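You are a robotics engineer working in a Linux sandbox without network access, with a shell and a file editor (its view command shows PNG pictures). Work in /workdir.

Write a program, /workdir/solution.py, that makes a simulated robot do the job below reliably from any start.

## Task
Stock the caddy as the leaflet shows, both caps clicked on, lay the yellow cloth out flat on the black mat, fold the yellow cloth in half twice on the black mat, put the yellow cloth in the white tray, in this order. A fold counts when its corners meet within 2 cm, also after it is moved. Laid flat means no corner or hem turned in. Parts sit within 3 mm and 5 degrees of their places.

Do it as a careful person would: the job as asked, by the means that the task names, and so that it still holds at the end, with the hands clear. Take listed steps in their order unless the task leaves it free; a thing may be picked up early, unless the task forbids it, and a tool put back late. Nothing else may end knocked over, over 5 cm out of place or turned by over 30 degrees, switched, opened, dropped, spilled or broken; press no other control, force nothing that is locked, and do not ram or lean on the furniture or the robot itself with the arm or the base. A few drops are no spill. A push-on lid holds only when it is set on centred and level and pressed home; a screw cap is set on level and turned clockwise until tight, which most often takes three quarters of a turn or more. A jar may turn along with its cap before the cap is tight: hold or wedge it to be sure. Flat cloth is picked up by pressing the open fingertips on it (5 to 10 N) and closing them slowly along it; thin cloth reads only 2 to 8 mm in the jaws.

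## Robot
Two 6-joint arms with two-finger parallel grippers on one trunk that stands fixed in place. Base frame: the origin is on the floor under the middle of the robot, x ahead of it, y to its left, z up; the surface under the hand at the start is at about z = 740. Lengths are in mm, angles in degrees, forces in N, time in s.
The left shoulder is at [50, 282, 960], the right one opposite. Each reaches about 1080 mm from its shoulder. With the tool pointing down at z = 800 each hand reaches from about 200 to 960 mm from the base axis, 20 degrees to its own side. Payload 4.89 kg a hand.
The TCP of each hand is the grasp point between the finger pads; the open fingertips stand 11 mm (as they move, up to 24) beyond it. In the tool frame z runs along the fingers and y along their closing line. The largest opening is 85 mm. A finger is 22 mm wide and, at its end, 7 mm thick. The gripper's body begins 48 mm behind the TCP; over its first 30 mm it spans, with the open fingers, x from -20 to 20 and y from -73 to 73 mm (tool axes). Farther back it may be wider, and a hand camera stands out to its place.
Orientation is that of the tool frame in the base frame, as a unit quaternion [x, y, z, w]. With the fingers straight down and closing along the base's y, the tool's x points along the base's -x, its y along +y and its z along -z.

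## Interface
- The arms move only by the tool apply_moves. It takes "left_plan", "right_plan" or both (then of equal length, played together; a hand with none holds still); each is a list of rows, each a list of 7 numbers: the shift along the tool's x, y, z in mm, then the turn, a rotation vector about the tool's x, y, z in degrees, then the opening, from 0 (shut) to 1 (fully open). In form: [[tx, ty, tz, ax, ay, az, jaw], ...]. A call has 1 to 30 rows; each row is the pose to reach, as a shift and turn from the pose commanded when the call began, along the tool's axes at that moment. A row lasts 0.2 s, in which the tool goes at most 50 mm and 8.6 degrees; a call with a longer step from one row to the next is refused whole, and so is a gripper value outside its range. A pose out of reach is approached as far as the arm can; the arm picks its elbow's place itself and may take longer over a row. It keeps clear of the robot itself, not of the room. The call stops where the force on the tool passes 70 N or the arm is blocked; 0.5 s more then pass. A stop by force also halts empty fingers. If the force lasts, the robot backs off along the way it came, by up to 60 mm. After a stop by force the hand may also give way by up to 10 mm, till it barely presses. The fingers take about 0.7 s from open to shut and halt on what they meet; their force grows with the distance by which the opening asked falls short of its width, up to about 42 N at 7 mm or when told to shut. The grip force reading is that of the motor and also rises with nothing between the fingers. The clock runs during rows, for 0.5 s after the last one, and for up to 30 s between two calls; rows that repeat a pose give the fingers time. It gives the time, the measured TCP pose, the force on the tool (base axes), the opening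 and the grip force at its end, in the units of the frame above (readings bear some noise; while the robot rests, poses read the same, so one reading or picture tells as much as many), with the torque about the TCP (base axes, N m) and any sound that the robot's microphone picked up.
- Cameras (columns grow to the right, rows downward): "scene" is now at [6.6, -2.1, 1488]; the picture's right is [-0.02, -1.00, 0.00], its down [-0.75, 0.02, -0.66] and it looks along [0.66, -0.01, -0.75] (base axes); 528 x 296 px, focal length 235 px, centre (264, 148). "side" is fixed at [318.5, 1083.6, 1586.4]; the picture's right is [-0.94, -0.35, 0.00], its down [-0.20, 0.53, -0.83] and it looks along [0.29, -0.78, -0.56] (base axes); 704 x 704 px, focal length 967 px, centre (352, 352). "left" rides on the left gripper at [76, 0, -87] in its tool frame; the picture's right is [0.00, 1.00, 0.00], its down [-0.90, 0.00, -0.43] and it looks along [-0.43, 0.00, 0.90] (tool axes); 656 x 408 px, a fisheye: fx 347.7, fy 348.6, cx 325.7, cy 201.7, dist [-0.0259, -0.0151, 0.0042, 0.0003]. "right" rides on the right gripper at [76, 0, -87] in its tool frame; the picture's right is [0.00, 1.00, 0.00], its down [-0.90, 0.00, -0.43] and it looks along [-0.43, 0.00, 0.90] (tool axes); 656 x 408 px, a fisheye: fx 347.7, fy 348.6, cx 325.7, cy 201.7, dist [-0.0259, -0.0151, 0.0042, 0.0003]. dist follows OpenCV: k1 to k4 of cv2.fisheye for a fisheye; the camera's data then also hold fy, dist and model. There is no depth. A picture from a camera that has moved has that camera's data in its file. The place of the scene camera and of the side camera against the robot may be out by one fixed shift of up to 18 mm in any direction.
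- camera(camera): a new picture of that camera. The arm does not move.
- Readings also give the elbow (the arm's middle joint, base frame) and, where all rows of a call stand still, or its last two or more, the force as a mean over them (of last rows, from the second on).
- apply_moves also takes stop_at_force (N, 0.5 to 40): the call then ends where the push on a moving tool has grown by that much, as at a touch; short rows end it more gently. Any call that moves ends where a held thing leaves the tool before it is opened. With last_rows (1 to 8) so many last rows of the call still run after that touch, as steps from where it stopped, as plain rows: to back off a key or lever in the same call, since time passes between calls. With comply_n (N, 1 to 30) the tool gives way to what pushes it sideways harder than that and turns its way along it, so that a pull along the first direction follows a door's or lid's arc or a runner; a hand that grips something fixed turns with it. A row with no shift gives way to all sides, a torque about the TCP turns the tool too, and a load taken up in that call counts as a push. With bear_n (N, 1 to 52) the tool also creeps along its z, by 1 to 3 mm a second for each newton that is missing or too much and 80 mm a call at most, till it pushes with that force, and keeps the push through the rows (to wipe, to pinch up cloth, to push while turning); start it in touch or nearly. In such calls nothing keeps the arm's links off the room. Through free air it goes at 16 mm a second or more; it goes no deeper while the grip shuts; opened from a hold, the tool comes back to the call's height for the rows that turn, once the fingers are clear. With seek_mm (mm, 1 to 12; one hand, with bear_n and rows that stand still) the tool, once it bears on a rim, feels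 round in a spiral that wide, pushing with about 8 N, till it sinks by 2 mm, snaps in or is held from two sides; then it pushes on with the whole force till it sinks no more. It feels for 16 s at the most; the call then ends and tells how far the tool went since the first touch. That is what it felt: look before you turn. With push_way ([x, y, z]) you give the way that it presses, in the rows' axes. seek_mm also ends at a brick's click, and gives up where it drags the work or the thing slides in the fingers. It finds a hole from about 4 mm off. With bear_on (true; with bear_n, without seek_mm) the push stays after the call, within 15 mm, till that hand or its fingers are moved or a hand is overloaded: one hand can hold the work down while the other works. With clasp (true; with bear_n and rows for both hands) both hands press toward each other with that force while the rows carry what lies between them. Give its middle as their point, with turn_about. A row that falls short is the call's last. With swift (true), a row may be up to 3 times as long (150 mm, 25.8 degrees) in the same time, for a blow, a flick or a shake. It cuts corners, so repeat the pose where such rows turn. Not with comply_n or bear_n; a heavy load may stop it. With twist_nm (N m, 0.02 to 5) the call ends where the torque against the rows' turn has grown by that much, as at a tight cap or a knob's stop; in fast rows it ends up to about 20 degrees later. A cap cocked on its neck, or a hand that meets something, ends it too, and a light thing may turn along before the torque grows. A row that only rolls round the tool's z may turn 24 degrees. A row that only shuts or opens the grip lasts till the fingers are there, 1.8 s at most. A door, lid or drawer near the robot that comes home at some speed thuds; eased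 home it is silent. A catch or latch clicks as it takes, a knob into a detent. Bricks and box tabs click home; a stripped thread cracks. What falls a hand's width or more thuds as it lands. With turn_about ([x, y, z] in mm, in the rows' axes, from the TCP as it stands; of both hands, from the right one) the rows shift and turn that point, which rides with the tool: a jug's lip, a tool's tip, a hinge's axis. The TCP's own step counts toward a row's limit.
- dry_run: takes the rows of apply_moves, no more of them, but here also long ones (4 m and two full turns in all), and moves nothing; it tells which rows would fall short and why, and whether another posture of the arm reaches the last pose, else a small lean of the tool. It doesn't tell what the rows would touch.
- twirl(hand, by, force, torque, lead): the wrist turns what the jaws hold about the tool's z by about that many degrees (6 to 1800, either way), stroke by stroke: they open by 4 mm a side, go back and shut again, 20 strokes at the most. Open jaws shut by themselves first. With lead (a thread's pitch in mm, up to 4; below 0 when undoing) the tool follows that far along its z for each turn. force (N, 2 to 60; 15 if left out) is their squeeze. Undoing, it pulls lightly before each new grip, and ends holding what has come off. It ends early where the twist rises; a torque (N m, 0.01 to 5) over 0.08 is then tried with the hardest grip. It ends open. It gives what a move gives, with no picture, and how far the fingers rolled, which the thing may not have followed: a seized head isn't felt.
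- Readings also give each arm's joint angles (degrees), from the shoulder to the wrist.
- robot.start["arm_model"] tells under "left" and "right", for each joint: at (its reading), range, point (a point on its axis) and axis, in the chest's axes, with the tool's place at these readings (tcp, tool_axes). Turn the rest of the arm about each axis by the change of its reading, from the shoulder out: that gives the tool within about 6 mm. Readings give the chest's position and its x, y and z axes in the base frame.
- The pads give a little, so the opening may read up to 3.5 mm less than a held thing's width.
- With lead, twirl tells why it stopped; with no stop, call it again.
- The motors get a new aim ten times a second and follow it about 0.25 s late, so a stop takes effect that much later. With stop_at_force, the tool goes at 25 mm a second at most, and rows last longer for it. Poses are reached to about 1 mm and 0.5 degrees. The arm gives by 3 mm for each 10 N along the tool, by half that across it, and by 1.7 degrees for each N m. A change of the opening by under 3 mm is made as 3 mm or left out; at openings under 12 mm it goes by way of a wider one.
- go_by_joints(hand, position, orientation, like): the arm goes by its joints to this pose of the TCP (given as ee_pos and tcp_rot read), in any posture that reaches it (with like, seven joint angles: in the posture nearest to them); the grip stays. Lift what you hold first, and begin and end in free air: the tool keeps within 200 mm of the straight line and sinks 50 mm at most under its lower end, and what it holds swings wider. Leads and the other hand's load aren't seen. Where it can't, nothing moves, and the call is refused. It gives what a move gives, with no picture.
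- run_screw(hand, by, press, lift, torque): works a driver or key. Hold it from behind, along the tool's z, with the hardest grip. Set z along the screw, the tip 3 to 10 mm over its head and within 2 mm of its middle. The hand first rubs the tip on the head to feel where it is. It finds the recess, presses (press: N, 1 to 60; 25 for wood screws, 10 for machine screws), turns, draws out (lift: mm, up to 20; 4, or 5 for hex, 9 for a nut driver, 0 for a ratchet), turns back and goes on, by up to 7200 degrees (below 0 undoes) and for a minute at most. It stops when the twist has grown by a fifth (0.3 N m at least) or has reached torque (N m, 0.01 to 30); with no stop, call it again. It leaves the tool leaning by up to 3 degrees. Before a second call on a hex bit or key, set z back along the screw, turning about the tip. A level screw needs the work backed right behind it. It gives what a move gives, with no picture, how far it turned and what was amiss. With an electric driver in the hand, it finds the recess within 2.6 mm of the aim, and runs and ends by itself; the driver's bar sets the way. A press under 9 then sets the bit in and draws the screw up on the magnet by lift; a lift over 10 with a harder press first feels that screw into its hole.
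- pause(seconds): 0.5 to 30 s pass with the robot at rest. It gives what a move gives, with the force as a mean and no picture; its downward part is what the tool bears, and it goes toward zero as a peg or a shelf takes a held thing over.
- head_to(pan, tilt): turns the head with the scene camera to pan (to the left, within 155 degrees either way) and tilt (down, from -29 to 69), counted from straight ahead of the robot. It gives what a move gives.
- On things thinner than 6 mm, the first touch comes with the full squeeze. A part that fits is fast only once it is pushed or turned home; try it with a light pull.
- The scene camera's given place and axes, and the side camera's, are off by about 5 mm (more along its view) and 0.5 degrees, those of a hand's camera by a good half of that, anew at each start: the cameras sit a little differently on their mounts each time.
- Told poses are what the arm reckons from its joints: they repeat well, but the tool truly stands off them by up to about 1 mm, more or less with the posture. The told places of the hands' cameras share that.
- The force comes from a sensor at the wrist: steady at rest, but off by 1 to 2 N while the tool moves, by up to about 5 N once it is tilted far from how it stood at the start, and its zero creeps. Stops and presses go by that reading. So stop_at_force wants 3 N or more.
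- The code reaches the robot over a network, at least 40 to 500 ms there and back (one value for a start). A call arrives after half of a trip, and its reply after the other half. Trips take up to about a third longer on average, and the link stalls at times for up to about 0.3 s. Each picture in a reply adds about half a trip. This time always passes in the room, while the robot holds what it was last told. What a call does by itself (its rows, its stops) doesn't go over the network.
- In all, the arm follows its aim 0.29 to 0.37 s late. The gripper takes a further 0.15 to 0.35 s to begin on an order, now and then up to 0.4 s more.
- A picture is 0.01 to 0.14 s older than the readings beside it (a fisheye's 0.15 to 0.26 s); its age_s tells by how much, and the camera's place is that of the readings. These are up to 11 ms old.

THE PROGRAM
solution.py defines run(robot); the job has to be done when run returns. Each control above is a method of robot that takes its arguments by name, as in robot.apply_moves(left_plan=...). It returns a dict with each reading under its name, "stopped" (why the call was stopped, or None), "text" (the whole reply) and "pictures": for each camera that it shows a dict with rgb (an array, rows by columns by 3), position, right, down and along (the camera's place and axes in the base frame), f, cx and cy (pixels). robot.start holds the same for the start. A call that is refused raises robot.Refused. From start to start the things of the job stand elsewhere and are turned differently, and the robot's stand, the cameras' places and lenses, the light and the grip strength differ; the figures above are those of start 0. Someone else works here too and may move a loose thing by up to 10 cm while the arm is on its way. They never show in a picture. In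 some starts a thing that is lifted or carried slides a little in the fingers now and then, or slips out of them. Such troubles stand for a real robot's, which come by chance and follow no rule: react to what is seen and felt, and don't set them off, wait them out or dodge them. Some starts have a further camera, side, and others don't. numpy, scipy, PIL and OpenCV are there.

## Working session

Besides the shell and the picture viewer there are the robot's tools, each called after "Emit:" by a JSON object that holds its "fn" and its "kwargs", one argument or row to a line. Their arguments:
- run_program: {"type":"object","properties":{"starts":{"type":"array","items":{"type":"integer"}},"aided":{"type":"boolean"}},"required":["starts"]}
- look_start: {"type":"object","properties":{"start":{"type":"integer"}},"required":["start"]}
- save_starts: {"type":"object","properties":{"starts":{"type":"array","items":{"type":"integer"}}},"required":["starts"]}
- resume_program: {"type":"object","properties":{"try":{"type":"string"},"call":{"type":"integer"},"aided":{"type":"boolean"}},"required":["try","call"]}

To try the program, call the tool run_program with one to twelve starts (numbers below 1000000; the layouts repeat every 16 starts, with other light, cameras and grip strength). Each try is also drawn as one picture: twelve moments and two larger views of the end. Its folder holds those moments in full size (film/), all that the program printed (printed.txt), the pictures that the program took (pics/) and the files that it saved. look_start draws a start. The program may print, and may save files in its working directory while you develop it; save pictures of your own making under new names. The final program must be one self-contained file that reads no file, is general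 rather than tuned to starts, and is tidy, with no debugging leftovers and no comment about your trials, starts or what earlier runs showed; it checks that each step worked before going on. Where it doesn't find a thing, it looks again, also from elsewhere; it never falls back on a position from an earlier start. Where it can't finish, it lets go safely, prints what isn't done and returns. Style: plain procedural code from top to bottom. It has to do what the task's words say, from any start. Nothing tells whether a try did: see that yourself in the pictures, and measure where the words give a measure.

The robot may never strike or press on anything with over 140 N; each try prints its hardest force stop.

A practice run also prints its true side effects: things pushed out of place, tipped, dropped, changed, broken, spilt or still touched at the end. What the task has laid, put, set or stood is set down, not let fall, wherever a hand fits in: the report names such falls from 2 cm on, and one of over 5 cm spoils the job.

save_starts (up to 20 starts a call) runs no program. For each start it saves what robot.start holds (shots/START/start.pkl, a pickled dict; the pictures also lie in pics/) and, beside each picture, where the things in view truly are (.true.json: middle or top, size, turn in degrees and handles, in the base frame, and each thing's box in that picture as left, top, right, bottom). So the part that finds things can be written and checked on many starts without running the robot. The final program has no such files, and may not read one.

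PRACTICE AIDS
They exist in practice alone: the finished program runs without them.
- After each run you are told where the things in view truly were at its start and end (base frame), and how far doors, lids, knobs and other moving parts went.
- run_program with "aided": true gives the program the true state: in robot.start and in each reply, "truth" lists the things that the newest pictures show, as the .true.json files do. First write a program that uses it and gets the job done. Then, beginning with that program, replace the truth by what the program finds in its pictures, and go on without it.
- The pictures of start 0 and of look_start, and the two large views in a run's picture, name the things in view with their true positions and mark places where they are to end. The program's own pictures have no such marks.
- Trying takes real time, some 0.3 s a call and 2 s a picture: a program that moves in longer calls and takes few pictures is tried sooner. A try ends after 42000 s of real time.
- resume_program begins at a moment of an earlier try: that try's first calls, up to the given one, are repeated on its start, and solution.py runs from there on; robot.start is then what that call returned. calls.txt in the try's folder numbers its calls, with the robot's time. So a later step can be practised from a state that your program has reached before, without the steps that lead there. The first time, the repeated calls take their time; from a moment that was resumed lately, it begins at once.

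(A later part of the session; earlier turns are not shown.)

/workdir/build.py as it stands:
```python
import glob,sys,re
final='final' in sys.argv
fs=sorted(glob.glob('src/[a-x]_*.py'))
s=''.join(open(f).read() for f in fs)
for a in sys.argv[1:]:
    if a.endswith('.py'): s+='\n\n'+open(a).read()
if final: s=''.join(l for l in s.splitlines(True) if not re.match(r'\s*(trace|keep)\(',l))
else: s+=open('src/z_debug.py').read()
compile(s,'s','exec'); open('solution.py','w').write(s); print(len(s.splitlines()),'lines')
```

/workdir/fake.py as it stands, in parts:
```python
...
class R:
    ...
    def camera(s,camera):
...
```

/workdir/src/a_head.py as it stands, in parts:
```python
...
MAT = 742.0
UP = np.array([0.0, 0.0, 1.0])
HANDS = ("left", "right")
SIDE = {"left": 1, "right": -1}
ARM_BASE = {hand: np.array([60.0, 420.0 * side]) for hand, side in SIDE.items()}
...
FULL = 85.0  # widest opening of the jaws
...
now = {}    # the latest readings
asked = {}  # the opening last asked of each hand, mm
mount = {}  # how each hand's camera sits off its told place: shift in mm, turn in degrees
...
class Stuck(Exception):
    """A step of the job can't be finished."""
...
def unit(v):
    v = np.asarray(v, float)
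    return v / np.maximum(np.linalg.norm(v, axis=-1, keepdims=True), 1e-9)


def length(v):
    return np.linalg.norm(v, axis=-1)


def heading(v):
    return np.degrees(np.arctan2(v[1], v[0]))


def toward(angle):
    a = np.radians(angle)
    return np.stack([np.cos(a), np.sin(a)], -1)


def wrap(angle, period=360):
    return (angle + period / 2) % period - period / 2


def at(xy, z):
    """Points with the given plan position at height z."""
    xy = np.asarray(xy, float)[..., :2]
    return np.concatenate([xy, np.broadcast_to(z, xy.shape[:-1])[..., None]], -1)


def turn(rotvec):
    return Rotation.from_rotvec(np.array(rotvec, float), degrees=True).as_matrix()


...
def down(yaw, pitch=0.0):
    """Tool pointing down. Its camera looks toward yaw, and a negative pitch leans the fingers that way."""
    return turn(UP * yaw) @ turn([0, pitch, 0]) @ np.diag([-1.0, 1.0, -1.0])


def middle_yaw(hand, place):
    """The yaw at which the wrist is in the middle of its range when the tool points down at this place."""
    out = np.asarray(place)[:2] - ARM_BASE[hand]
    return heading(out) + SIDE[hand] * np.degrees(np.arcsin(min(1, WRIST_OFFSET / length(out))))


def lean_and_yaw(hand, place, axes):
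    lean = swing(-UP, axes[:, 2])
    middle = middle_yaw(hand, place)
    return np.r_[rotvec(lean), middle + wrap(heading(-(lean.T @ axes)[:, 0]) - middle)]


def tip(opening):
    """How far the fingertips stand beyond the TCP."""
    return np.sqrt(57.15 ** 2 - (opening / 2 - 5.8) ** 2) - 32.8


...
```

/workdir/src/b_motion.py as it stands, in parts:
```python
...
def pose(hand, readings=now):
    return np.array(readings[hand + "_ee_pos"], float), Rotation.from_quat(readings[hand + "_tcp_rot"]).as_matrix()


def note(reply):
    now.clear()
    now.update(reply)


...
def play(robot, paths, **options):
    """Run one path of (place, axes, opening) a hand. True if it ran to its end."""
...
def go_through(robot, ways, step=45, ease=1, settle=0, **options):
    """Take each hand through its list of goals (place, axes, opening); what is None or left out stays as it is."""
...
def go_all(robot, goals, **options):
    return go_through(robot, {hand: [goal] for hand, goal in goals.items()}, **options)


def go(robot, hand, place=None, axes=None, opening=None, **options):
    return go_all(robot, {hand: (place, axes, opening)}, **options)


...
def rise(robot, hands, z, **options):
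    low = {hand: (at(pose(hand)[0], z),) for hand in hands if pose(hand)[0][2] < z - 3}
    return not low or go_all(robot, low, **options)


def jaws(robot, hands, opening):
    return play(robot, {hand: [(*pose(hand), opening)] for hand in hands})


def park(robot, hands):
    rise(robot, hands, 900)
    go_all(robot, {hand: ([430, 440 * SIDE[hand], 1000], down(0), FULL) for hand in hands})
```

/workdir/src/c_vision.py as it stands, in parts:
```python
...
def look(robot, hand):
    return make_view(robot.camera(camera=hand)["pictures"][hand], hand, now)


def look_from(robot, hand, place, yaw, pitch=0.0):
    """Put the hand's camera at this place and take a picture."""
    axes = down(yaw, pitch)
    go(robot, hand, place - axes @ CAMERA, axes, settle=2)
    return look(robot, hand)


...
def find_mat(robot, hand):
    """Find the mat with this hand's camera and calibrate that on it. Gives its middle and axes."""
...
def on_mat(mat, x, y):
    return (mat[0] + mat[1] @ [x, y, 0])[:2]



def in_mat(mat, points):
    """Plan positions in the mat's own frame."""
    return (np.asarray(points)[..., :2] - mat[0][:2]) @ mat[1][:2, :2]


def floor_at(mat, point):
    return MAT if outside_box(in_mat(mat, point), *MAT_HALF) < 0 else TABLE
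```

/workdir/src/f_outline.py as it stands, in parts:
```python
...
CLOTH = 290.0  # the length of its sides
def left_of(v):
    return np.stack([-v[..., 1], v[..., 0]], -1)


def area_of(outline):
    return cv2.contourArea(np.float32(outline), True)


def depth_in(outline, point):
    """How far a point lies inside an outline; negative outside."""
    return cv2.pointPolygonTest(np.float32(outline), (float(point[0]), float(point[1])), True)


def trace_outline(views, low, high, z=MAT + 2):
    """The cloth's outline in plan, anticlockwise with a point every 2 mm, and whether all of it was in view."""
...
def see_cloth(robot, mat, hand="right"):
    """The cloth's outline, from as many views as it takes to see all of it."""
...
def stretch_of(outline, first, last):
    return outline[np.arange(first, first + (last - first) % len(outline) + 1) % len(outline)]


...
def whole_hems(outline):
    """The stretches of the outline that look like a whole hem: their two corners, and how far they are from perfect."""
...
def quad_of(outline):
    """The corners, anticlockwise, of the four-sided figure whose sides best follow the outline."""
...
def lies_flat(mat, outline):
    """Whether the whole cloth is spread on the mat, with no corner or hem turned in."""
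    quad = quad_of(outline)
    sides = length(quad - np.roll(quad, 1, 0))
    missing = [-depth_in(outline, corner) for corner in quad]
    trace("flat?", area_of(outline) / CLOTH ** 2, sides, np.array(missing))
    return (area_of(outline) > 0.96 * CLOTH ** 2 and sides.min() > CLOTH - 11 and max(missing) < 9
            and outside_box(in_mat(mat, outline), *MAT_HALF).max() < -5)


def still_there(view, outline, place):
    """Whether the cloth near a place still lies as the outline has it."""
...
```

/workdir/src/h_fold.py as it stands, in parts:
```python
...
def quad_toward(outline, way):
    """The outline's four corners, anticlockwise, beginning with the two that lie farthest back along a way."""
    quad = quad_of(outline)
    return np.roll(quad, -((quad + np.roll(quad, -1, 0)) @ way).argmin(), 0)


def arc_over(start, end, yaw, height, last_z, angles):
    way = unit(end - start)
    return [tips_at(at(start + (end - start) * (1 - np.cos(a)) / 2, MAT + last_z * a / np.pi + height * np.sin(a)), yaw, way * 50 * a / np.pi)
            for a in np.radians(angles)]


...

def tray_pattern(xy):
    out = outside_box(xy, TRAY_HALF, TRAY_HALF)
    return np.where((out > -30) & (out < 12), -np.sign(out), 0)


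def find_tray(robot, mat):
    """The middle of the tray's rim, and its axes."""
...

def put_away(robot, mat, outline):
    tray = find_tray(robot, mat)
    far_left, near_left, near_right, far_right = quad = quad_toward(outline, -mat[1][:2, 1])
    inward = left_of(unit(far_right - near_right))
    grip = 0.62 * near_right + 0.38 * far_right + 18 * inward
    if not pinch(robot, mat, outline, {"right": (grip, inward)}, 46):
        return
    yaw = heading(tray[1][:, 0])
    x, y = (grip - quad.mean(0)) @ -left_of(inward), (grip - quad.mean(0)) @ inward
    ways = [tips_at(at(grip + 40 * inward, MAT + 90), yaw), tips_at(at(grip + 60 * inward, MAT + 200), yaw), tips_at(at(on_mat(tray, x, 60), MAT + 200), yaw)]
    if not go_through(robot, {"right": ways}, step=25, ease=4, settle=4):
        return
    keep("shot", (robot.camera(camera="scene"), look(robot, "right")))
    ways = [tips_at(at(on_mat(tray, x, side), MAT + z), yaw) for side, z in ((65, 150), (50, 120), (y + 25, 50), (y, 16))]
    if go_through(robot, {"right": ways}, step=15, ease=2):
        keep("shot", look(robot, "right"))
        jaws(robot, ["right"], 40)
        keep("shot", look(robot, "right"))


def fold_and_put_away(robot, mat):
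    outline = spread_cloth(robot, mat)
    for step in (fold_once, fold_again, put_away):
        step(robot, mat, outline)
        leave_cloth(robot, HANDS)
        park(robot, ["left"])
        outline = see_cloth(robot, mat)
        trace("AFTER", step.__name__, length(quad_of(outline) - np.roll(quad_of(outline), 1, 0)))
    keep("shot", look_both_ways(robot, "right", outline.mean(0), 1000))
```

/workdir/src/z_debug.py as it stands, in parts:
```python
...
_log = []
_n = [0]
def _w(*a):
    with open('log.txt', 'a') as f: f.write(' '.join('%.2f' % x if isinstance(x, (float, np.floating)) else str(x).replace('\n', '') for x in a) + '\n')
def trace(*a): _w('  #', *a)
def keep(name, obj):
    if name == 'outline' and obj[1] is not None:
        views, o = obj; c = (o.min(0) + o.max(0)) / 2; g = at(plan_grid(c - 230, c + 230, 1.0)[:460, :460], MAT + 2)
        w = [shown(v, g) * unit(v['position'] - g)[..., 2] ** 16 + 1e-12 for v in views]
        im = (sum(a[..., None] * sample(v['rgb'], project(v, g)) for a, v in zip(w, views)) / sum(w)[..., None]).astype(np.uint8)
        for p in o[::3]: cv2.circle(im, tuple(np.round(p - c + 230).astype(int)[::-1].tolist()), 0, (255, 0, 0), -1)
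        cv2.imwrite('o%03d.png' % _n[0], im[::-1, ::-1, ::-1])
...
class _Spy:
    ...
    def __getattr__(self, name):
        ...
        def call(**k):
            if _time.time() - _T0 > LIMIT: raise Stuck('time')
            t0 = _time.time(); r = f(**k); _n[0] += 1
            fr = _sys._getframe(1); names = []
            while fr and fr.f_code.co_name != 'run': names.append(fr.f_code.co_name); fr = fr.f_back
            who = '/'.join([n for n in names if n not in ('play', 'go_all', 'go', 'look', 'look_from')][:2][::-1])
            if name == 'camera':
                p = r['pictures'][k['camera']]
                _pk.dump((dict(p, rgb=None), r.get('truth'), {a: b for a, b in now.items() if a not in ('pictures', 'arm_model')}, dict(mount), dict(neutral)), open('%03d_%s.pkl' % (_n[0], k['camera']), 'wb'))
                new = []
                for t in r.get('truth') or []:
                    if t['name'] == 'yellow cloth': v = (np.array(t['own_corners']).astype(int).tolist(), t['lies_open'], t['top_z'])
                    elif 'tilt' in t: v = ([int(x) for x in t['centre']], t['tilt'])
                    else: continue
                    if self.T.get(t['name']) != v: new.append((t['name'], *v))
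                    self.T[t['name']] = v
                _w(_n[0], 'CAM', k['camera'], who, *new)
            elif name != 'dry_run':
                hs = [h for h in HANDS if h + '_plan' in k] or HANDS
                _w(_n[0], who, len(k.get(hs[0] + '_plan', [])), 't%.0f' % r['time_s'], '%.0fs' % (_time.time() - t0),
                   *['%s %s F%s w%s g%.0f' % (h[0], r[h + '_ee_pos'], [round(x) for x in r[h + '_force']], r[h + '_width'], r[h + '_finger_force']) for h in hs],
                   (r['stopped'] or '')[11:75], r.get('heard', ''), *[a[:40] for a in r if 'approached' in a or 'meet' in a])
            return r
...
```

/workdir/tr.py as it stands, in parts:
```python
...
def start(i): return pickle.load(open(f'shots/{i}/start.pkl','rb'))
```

View /workdir/v/a.png

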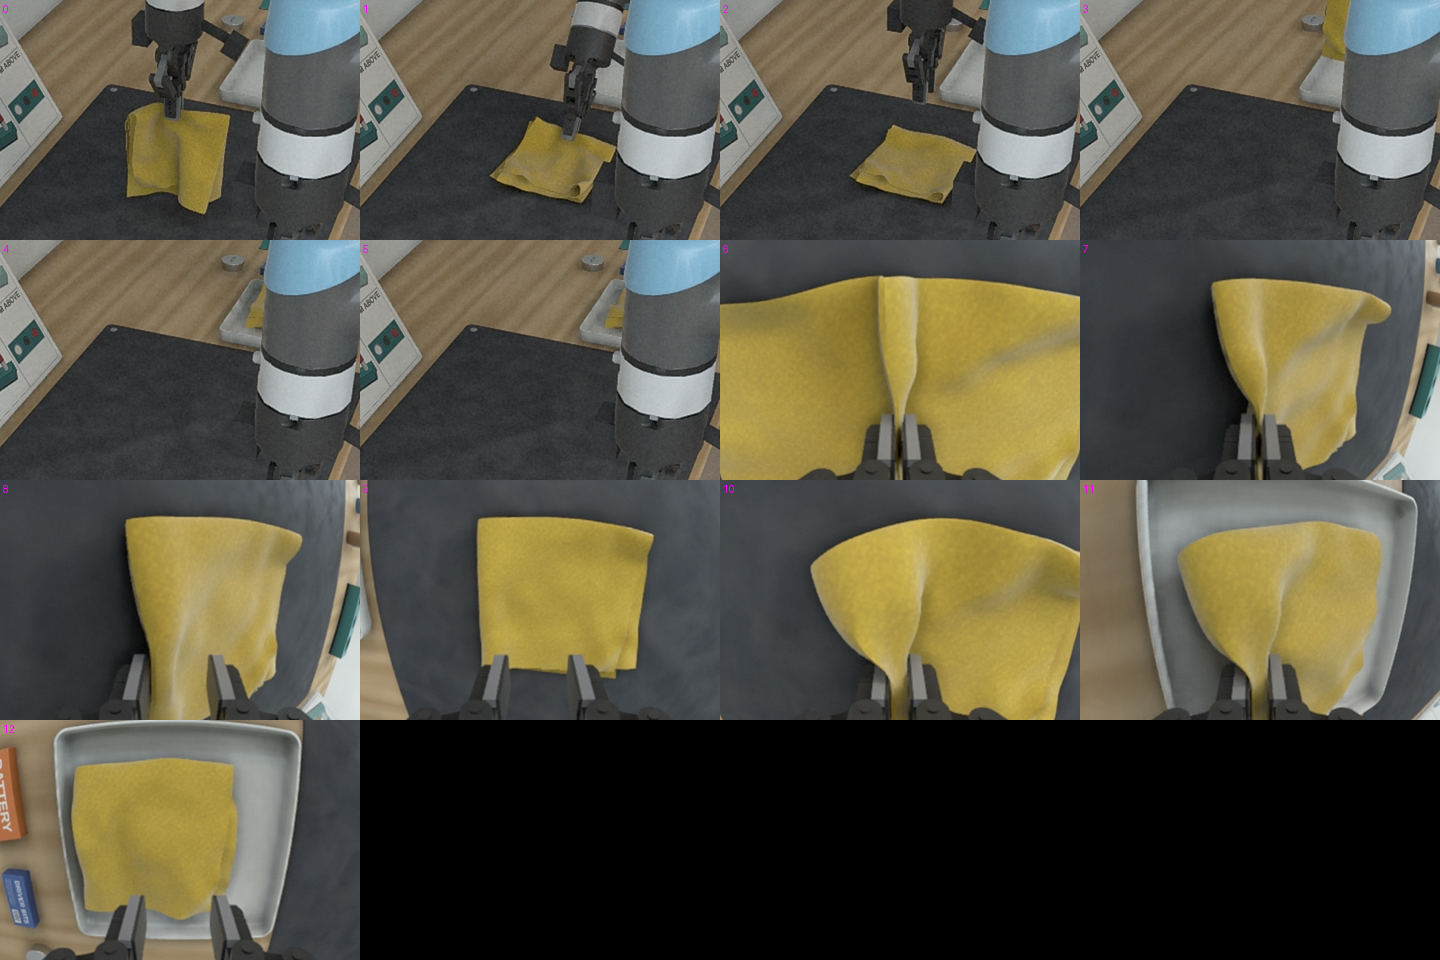

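```bash
cd /workdir && cp -r src src_old1 && cat > src/g_spread.py <<'E'


# ---------------------------------------------------------------- laying the cloth out

PINCH = 34.0  # the opening with which cloth is pinched
MIDDLE = (20.0, -55.0)  # where on the mat the cloth is laid out, well away from the caddy


def fingertips(hand):
    place, axes = pose(hand)
    return place + axes[:, 2] * tip(0)


def tips_at(point, yaw, lean=(0.0, 0.0)):
    """The pose with the shut fingertips at a point and the hand leaning toward lean, whose length is in degrees."""
    axes = turn(at(left_of(np.asarray(lean, float)), 0)) @ down(yaw)
    return point - axes[:, 2] * tip(0), axes


def yaw_across(hand, place, way):
    """The yaw at which the fingers close along a way, with the camera on the hand's own side."""
    liked = middle_yaw(hand, place) - 45 * SIDE[hand]
    return liked + wrap(heading(way) + 90 - liked, 180)


def has_cloth(hand):
    return asked[hand] == 0 and now[hand + "_width"] > 0.4


def pinch(robot, mat, outline, grips, opening=PINCH, force=5):
    """Pinch the cloth at a (place, closing way) for each hand. True if they all hold it."""
    hands = list(grips)
    floors = {hand: floor_at(mat, place) + tip(opening) for hand, (place, _) in grips.items()}
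    rise(robot, hands, 890)
    if not go_all(robot, {hand: (at(place, 890), down(yaw_across(hand, place, way)), opening) for hand, (place, way) in grips.items()}):
        return False
    go_all(robot, {hand: (at(grips[hand][0], floors[hand] + 45),) for hand in hands}, ease=2)
    for hand in hands:
        go(robot, hand, at(grips[hand][0], floors[hand] + 5), step=5, stop_at_force=4)
    if outline is not None and not still_there(look(robot, hands[0]), outline, grips[hands[0]][0]):
        return False
    play(robot, {hand: [(*pose(hand), opening)] * 8 for hand in hands}, bear_n=force)
    jaws(robot, hands, 0)
    go_all(robot, {hand: (pose(hand)[0] + 12 * UP,) for hand in hands}, step=5)
    keep("shot", [look(robot, hand) for hand in hands])
    return all(has_cloth(hand) for hand in hands)


def carry(robot, ways, **options):
    """Take the cloth through way points. True if the hands got there and still hold it."""
    return go_through(robot, ways, **options) and all(has_cloth(hand) for hand in ways)


def draw_off(robot, hands, opening, way, steps):
    """Open the fingers and take them away from the cloth, by steps along a way and up."""
    jaws(robot, hands, opening)
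    keep("shot", [look(robot, hand) for hand in hands])
    go_through(robot, {hand: [(pose(hand)[0] + at(way * out, up),) for out, up in steps] for hand in hands}, step=12)


def leave_cloth(robot, hands):
    """Bring whatever cloth these hands hold down to the table, open them and lift them clear."""
    holding = [hand for hand in hands if has_cloth(hand) and pose(hand)[0][2] > 800]
    if holding:
        go_all(robot, {hand: (at(pose(hand)[0], min(pose(hand)[0][2], 880)),) for hand in holding}, ease=2)
        go_all(robot, {hand: (at(pose(hand)[0], 790),) for hand in holding}, step=5, stop_at_force=5)
    if any(asked[hand] == 0 for hand in hands):
        jaws(robot, hands, 50)
    rise(robot, hands, 900, step=30)


def tip_grip(outline, point, depth):
    """Where and along which way to pinch the outline's tip at this point."""
    inward = unit(outline[length(outline - point) < 50].mean(0) - point)
    if depth_in(outline, point + depth * inward) < 5:
        inward = unit(outline.mean(0) - point)
    return point + depth * inward, inward


def take_tip(robot, mat, outline, attempt):
    """Pinch one of the cloth's outermost tips with the right hand."""
    x, y = in_mat(mat, outline).T
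    awkward = np.maximum([length(outline - ARM_BASE["right"]) - 860, np.abs(x) - 200, y - 140], 0).sum(0)
    merit = length(outline - outline.mean(0)) - 3 * awkward
    for _ in range(attempt % 3):
        merit[length(outline - outline[merit.argmax()]) < 40] = -1e4
    return pinch(robot, mat, outline, {"right": tip_grip(outline, outline[merit.argmax()], 22)}, 44)


def lay_train(robot, mat):
    """Let the cloth hang from the right hand and drag it across the mat, so that it trails out straight."""
    far, near = on_mat(mat, 165, 50), on_mat(mat, -255, -200)
    lean = -45 * unit(far - ARM_BASE["right"])
    lift = [(at(pose("right")[0], 930),), tips_at(at(on_mat(mat, 60, -120), MAT + 390), 60, lean), tips_at(at(far, MAT + 370), 60, lean)]
    drag = [tips_at(at((far + near) / 2, MAT + 130), 60), tips_at(at(near, MAT + 45), 60)]
    return carry(robot, {"right": lift}, step=35, ease=5, settle=2) and carry(robot, {"right": drag}, ease=2)


def take_trailing_corner(robot, mat, hand, spot, merit_of):
    """While the other hand holds the cloth, look at a spot on the mat and pinch the best point of the outline."""
    view = look_from(robot, hand, at(on_mat(mat, *spot), 1130), 0, 16)
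    outline, _ = trace_outline([view], mat[0][:2] - [220, 300], mat[0][:2] + [280, 280])
    keep("outline", ([view], outline))
    if outline is None:
        return False
    return pinch(robot, mat, outline, {hand: tip_grip(outline, outline[merit_of(outline).argmax()], 19)})


def between_hands(mat, span, x, z, lean=0.0):
    """Poses of both hands, side by side over the mat and leaning toward the robot."""
    yaw = heading(mat[1][:, 0])
    return {hand: tips_at(at(on_mat(mat, x, MIDDLE[1] + side * span / 2), MAT + z), yaw - 90 * side, -lean * toward(yaw))
            for hand, side in SIDE.items()}


def carry_between(robot, mat, span, stations, **options):
    poses = [between_hands(mat, span, *station) for station in stations]
    return carry(robot, {hand: [both[hand] for both in poses] for hand in HANDS}, **options)


def span_now():
    return length(fingertips("left") - fingertips("right"))


def hang_between(robot, mat, widest):
    """Lift the cloth by both hands, swing it round till it hangs across the mat, and draw it out."""
    left, right = fingertips("left"), fingertips("right")
    first, last = heading(left - right), heading(mat[1][:, 1])
    yaws = {hand: lean_and_yaw(hand, *pose(hand))[3] for hand in HANDS}
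    ways = {hand: [] for hand in HANDS}
    for share, z in ((0, 90), (0.25, 180), (0.5, 250), (0.75, 300), (1, 320)):
        middle = (1 - share) * (left + right)[:2] / 2 + share * on_mat(mat, *MIDDLE)
        across = toward(first + share * wrap(last - first)) * (span_now() / 2 - 8 * np.sin(np.pi * share))
        for hand, side in SIDE.items():
            ways[hand].append(tips_at(at(middle + side * across, MAT + z), (1 - share) * yaws[hand] + share * (last - 90 - 90 * side)))
    if not carry(robot, ways, step=35, ease=4):
        return False
    if span_now() < widest - 10:
        carry_between(robot, mat, widest, [(MIDDLE[0], 320)], step=3, stop_at_force=3)
    keep("shot", robot.camera(camera="scene"))
    return all(has_cloth(hand) for hand in HANDS)


def lay_toward_robot(robot, mat):
    """Lay the hanging cloth down and sweep the hem that was held out flat."""
    near = MIDDLE[0] - CLOTH / 2
    if carry_between(robot, mat, span_now(), [(205, 310, 20), (205, 270, 20), (near + 80, 45), (near + 25, 7)], ease=3):
        draw_off(robot, HANDS, 50, -mat[1][:2, 0], [(0, -4), (65, -4), (80, 30)])


def lay_away_from_robot(robot, mat):
    far = MIDDLE[0] + CLOTH / 2
    if carry_between(robot, mat, span_now(), [(-215, 310), (-215, 270), (far - 75, 45), (far - 19, 9)], ease=3):
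        draw_off(robot, HANDS, 24, mat[1][:2, 0], V["off"])


def open_out(robot, mat):
    """From the right hand's hold on any part of the cloth, get hold of two neighbouring corners and lay it down.

    What trails farthest behind one hand is a corner. What trails farthest behind a line drawn through a corner
    is a neighbour of that corner.
    """
    def behind_right(outline):
        return length(outline - fingertips("right")[:2])

    def behind_line(outline):
        return in_mat(mat, outline)[:, 0] - np.maximum(length(outline - fingertips("left")[:2]) - CLOTH, 0)

    if not (lay_train(robot, mat) and take_trailing_corner(robot, mat, "left", (0, 0), behind_right)
            and hang_between(robot, mat, 300)
            and carry_between(robot, mat, span_now(), [(190, 310, 20), (190, 260, 20), (-90, 100), (-190, 60)], ease=3)):
        return
    leave_cloth(robot, ["right"])
    if take_trailing_corner(robot, mat, "right", (30, -70), behind_line) and hang_between(robot, mat, CLOTH - 30):
        lay_toward_robot(robot, mat)


def lay_by_hem(robot, mat, outline, a, b):
    """Take a hem near its two corners, let the cloth hang and lay it down."""
    hem = stretch_of(outline, a["index"], b["index"])
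    inward = left_of(unit(hem[-1] - hem[0]))
    places = sorted(hem[[V["in"] // 2, -V["in"] // 2]] + (V["bite"] / 2 - 4) * inward, key=lambda place: -in_mat(mat, place)[1])
    if pinch(robot, mat, outline, {hand: (place, inward) for hand, place in zip(HANDS, places)}, V["bite"]) and hang_between(robot, mat, CLOTH - 2 * V["in"]):
        (lay_away_from_robot if inward @ mat[1][:2, 0] < 0 and V["away"] else lay_toward_robot)(robot, mat)


def spread_cloth(robot, mat):
    """Work on the cloth till it lies flat on the mat. Gives its outline."""
    misses = lays = 0
    for _ in range(14):
        outline = see_cloth(robot, mat)
        if lies_flat(mat, outline):
            return outline
        hems = whole_hems(outline) if area_of(outline) > 0.4 * CLOTH ** 2 and lays < 4 else []
        hems = [(a, b, flaw, unit(b["place"] - a["place"]) @ mat[1][:2, 1]) for a, b, flaw in hems]
        hems = [(a, b, flaw - 0.3 * across * (-1 if lays % 2 and V["away"] else 1)) for a, b, flaw, across in hems if abs(across) > 0.5]
        trace("hems", [(in_mat(mat, a["place"]).round(), in_mat(mat, b["place"]).round(), round(float(flaw), 2)) for a, b, flaw in hems])
        if hems:
            lay_by_hem(robot, mat, outline, *min(hems, key=lambda hem: hem[2])[:2])
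            lays += 1
        elif take_tip(robot, mat, outline, misses):
            open_out(robot, mat)
            misses = lays = 0
        else:
            misses += 1
        leave_cloth(robot, HANDS)
        park(robot, ["left"])
    raise Stuck("the cloth could not be laid out flat")
E
python3 - <<'E'
s=open('/workdir/src/h_fold.py').read()
a=s.index('def arc_over'); b=s.index('def tray_pattern'); c=s.index('def put_away')
s=s[:a]+'''def along_way(grips, way, stations):
    """Way points for hands that hold the cloth at these grips: so far along a way, so high, and leaning so much."""
    return {hand: [tips_at(at(grip[0] + way * far, MAT + z), yaw_across(hand, *grip), way * lean) for far, z, lean in stations]
            for hand, grip in grips.items()}


def fold_at(robot, grips, way, far):
    """Lift the cloth by its pinched middle line till the halves hang together, and lay it down along a way."""
    if not carry(robot, along_way(grips, way, [(0, 150, 0), (far - 170, 155, 0)]), step=25, ease=3, settle=2):
        return
    keep("shot", (robot.camera(camera="scene"), look(robot, "right")))
    if carry(robot, along_way(grips, way, [(far - 160, 130, 10), (far - 55, 40, 45), (far, 18, 45)]), step=25, ease=2):
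        draw_off(robot, list(grips), 28, way, [(30, 15), (50, 60)])


def fold_once(robot, mat, outline):
    """Fold the cloth across, leaving the crease at the far side."""
    near_left, near_right, far_right, far_left = quad_toward(outline, mat[1][:2, 0])
    left, right = (near_left + far_left) / 2, (near_right + far_right) / 2
    across = unit(left - right)
    way = -left_of(across)
    grips = {"left": (left - 35 * across, way), "right": (right + 35 * across, way)}
    if pinch(robot, mat, outline, grips, V["o1"]):
        fold_at(robot, grips, way, 60 - in_mat(mat, (left + right) / 2)[0])


def fold_again(robot, mat, outline):
    """Fold the folded cloth across, leaving the new crease on the right."""
    near_left, near_right, far_right, far_left = quad_toward(outline, mat[1][:2, 0])
    near, far = (near_left + near_right) / 2, (far_left + far_right) / 2
    way = -left_of(unit(far - near))
    grips = {"right": (near + V["at2"] * (far - near), way)}
    if pinch(robot, mat, outline, grips, V["o2"], 9):
        fold_at(robot, grips, way, 140 + in_mat(mat, near)[1])


'''+s[b:c]+'''def put_away(robot, mat, outline):
    tray = find_tray(robot, mat)
    near_left, near_right, far_right, far_left = quad = quad_toward(outline, mat[1][:2, 0])
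    inward = left_of(unit(far_right - near_right))
    grip = near_right + V["at2"] * (far_right - near_right) + 26 * inward
    if not pinch(robot, mat, outline, {"right": (grip, inward)}, 58, 7):
        return
    yaw, way = heading(tray[1][:, 0]), -tray[1][:2, 1]
    x = (grip - quad.mean(0)) @ -left_of(inward)
    if V["hang"]:
        ways = [tips_at(at(grip + 30 * inward, MAT + 100), yaw), tips_at(at(grip + 50 * inward, MAT + 180), yaw)]
        stations = (55, 180, 0), (60, 125, 10), (-10, 55, 30), (-52, 25, 30)
    else:
        ways = [tips_at(at(grip - 20 * inward, MAT + 50), yaw, way * 40)]
        stations = (130, 55, 45), (20, 50, 45), (-30, 38, 35), (-52, 25, 30)
    ways += [tips_at(at(on_mat(tray, x, y), MAT + z), yaw, way * lean) for y, z, lean in stations]
    if carry(robot, {"right": ways}, step=20, ease=3):
        draw_off(robot, ["right"], 34, way, [(15, 30), (25, 90)])


def fold_and_put_away(robot, mat):
    outline = spread_cloth(robot, mat)
    for step in (fold_once, fold_again, put_away):
        step(robot, mat, outline)
        leave_cloth(robot, HANDS)
        park(robot, ["left"])
        outline = see_cloth(robot, mat)
        trace("AFTER", step.__name__, length(quad_of(outline) - np.roll(quad_of(outline), 1, 0)))
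        keep("shot", look_from(robot, "right", at(outline.mean(0) - [30, 0], 960), 0, 10))
'''
open('/workdir/src/h_fold.py','w').write(s)
s=open('/workdir/src/z_debug.py').read()
s=s.replace("""    if name == 'outline' and obj[1] is not None:
""","""    if name == 'outline' and _C:
        c = np.array(_C[0]['own_corners']); _w('  # TRUE', c.astype(int).tolist(), _C[0]['lies_open'], _C[0]['top_z'], 'gaps', sorted(round(float(length(c[i] - c[j]))) for i in range(4) for j in range(i)))
    if name == 'outline' and obj[1] is not None:
""").replace("_n = [0]\n","_n = [0]\n_C = []\n").replace("""                    if t['name'] == 'yellow cloth': v =""","""                    if t['name'] == 'yellow cloth': _C[:] = [t]; v =""")
open('/workdir/src/z_debug.py','w').write(s)
s=open('/workdir/src/f_outline.py').read()
s=s.replace("max(missing) < 9","max(missing) < 11")
open('/workdir/src/f_outline.py','w').write(s)
E
cat > x_cloth.py <<'E'
V = {}
def run(robot):
    note(robot.start)
    rng = np.random.default_rng(int(robot.start["pictures"]["scene"]["rgb"].sum()))
    for k, opts in {"in": (16, 44), "bite": (24, 34), "away": (0, 1), "off": ([(0, 60)], [(0, -4), (45, -4), (55, 30)]), "o1": (26, 34), "o2": (44, 60), "at2": (.33, .45), "hang": (0, 1)}.items():
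        V[k] = opts[rng.integers(len(opts))]
    trace("V", V)
    for hand in HANDS:
        asked[hand], mount[hand] = FULL, np.zeros(6)
    try:
        park(robot, ["right"])
        mat = find_mat(robot, "left")
        park(robot, ["left"])
        find_mat(robot, "right")
        fold_and_put_away(robot, mat)
    except Stuck as trouble:
        print("Not done:", trouble)
E
python3 build.py x_cloth.py; cat fake.py | head -60
```

```text
1464 lines
# kinematic stand-in: catches crashes and refused rows only
from dev import *
import dev,tr
class R:
    class Refused(Exception): pass
    def __init__(s,poly): s.r={k:v for k,v in tr.start(0).items() if k!='pictures'}; s.r['stopped']=None; s.pic=tr.start(0)['pictures']; s.poly=poly; s.n=0
    def apply_moves(s,**k):
        s.n+=1
        for h in HANDS:
            if h+'_plan' in k:
                P=np.array(k[h+'_plan']); assert len(P)<=30 and 0<=P[:,6].min() and P[:,6].max()<=1
                Q=np.vstack([np.zeros(7),P]); assert length(np.diff(Q[:,:3],axis=0)).max()<=50
                assert max(length(rotvec(turn(a[3:6]).T@turn(b[3:6]))) for a,b in zip(Q,Q[1:]))<=8.6
                p,a=pose(h,s.r); s.r[h+'_ee_pos']=p+a@P[-1,:3]; s.r[h+'_tcp_rot']=Rotation.from_matrix(a@turn(P[-1,3:6])).as_quat(); s.r[h+'_width']=max(P[-1,6]*85,2)
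        return dict(s.r)
    def camera(s,camera):
        if camera not in HANDS: return {}
        v=dict(s.pic[camera]); p,a=pose(camera,s.r); v['position']=p+a@CAMERA
        v['right'],v['down'],v['along']=a@[0,1,0],a@unit([-.9,0,-.43]),a@unit([-.43,0,.9])
        U=plan_grid((0,0),(408,656),1)[...,::-1]; q=(U-[v['cx'],v['cy']])/[v['f'],v['fy']]; A=np.linspace(0,1.5,300); t=np.interp(length(q),A*np.polyval([*v['dist'][::-1],1],A**2),A)
        d=np.concatenate([unit(q)*np.sin(t)[...,None],np.cos(t)[...,None]],-1)@np.array([v['right'],v['down'],v['along']])
        X=v['position']+d*((743-v['position'][2])/np.minimum(d[...,2:],-.01))
        W=np.full((1600,1400,3),(150,120,80),np.uint8); W[800-270:800+229,683-229:683+229]=45; W[800-487:800-282,502:707]=180
        cv2.fillPoly(W,[np.int32(np.array(s.poly)+[0,800])],(185,150,38))
        v['rgb']=sample(W,X[...,:2]+[0,800]); return {'pictures':{camera:v}}
def begin(poly):
    r=R(poly); note(r.r)
    for h in HANDS: asked[h]=85; mount[h]=np.zeros(6); neutral[h]=np.array([0,0,np.log(53)])
    return r,[np.array([683,-21,742.]),np.eye(3)]
if __name__=='__main__':
    sq=[(550,-210),(840,-210),(840,80),(550,80)]
    r,mat=begin(sq); fold_and_put_away(r,mat)
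    o=see_cloth(r,mat); h=whole_hems(o); print([x[2] for x in h])
    for x in h[:3]: lay_by_hem(r,mat,o,*x[:2])
    r,mat=begin([(440,-50),(740,-150),(840,-50),(740,50)]); o=see_cloth(r,mat); open_out(r,mat,take_tip(r,mat,o,0))
```

```bash
cd /workdir && python3 - <<'E'
s=open('fake.py').read()
s=s.replace("open_out(r,mat,take_tip(r,mat,o,0))","take_tip(r,mat,o,0); open_out(r,mat)").replace("if __name__=='__main__':\n","if __name__=='__main__':\n    dev.V={'in':44,'bite':24,'away':1,'off':[(0,60)],'o1':26,'o2':44,'at2':.4,'hang':0}; dev.trace=lambda *a:None\n")
open('fake.py','w').write(s)
E
python3 fake.py && echo fine
```

```text
[np.float64(0.14758293377638643), np.float64(0.1209374977325769), np.float64(0.11483471387227215), np.float64(0.09678784710469208)]
fine
```

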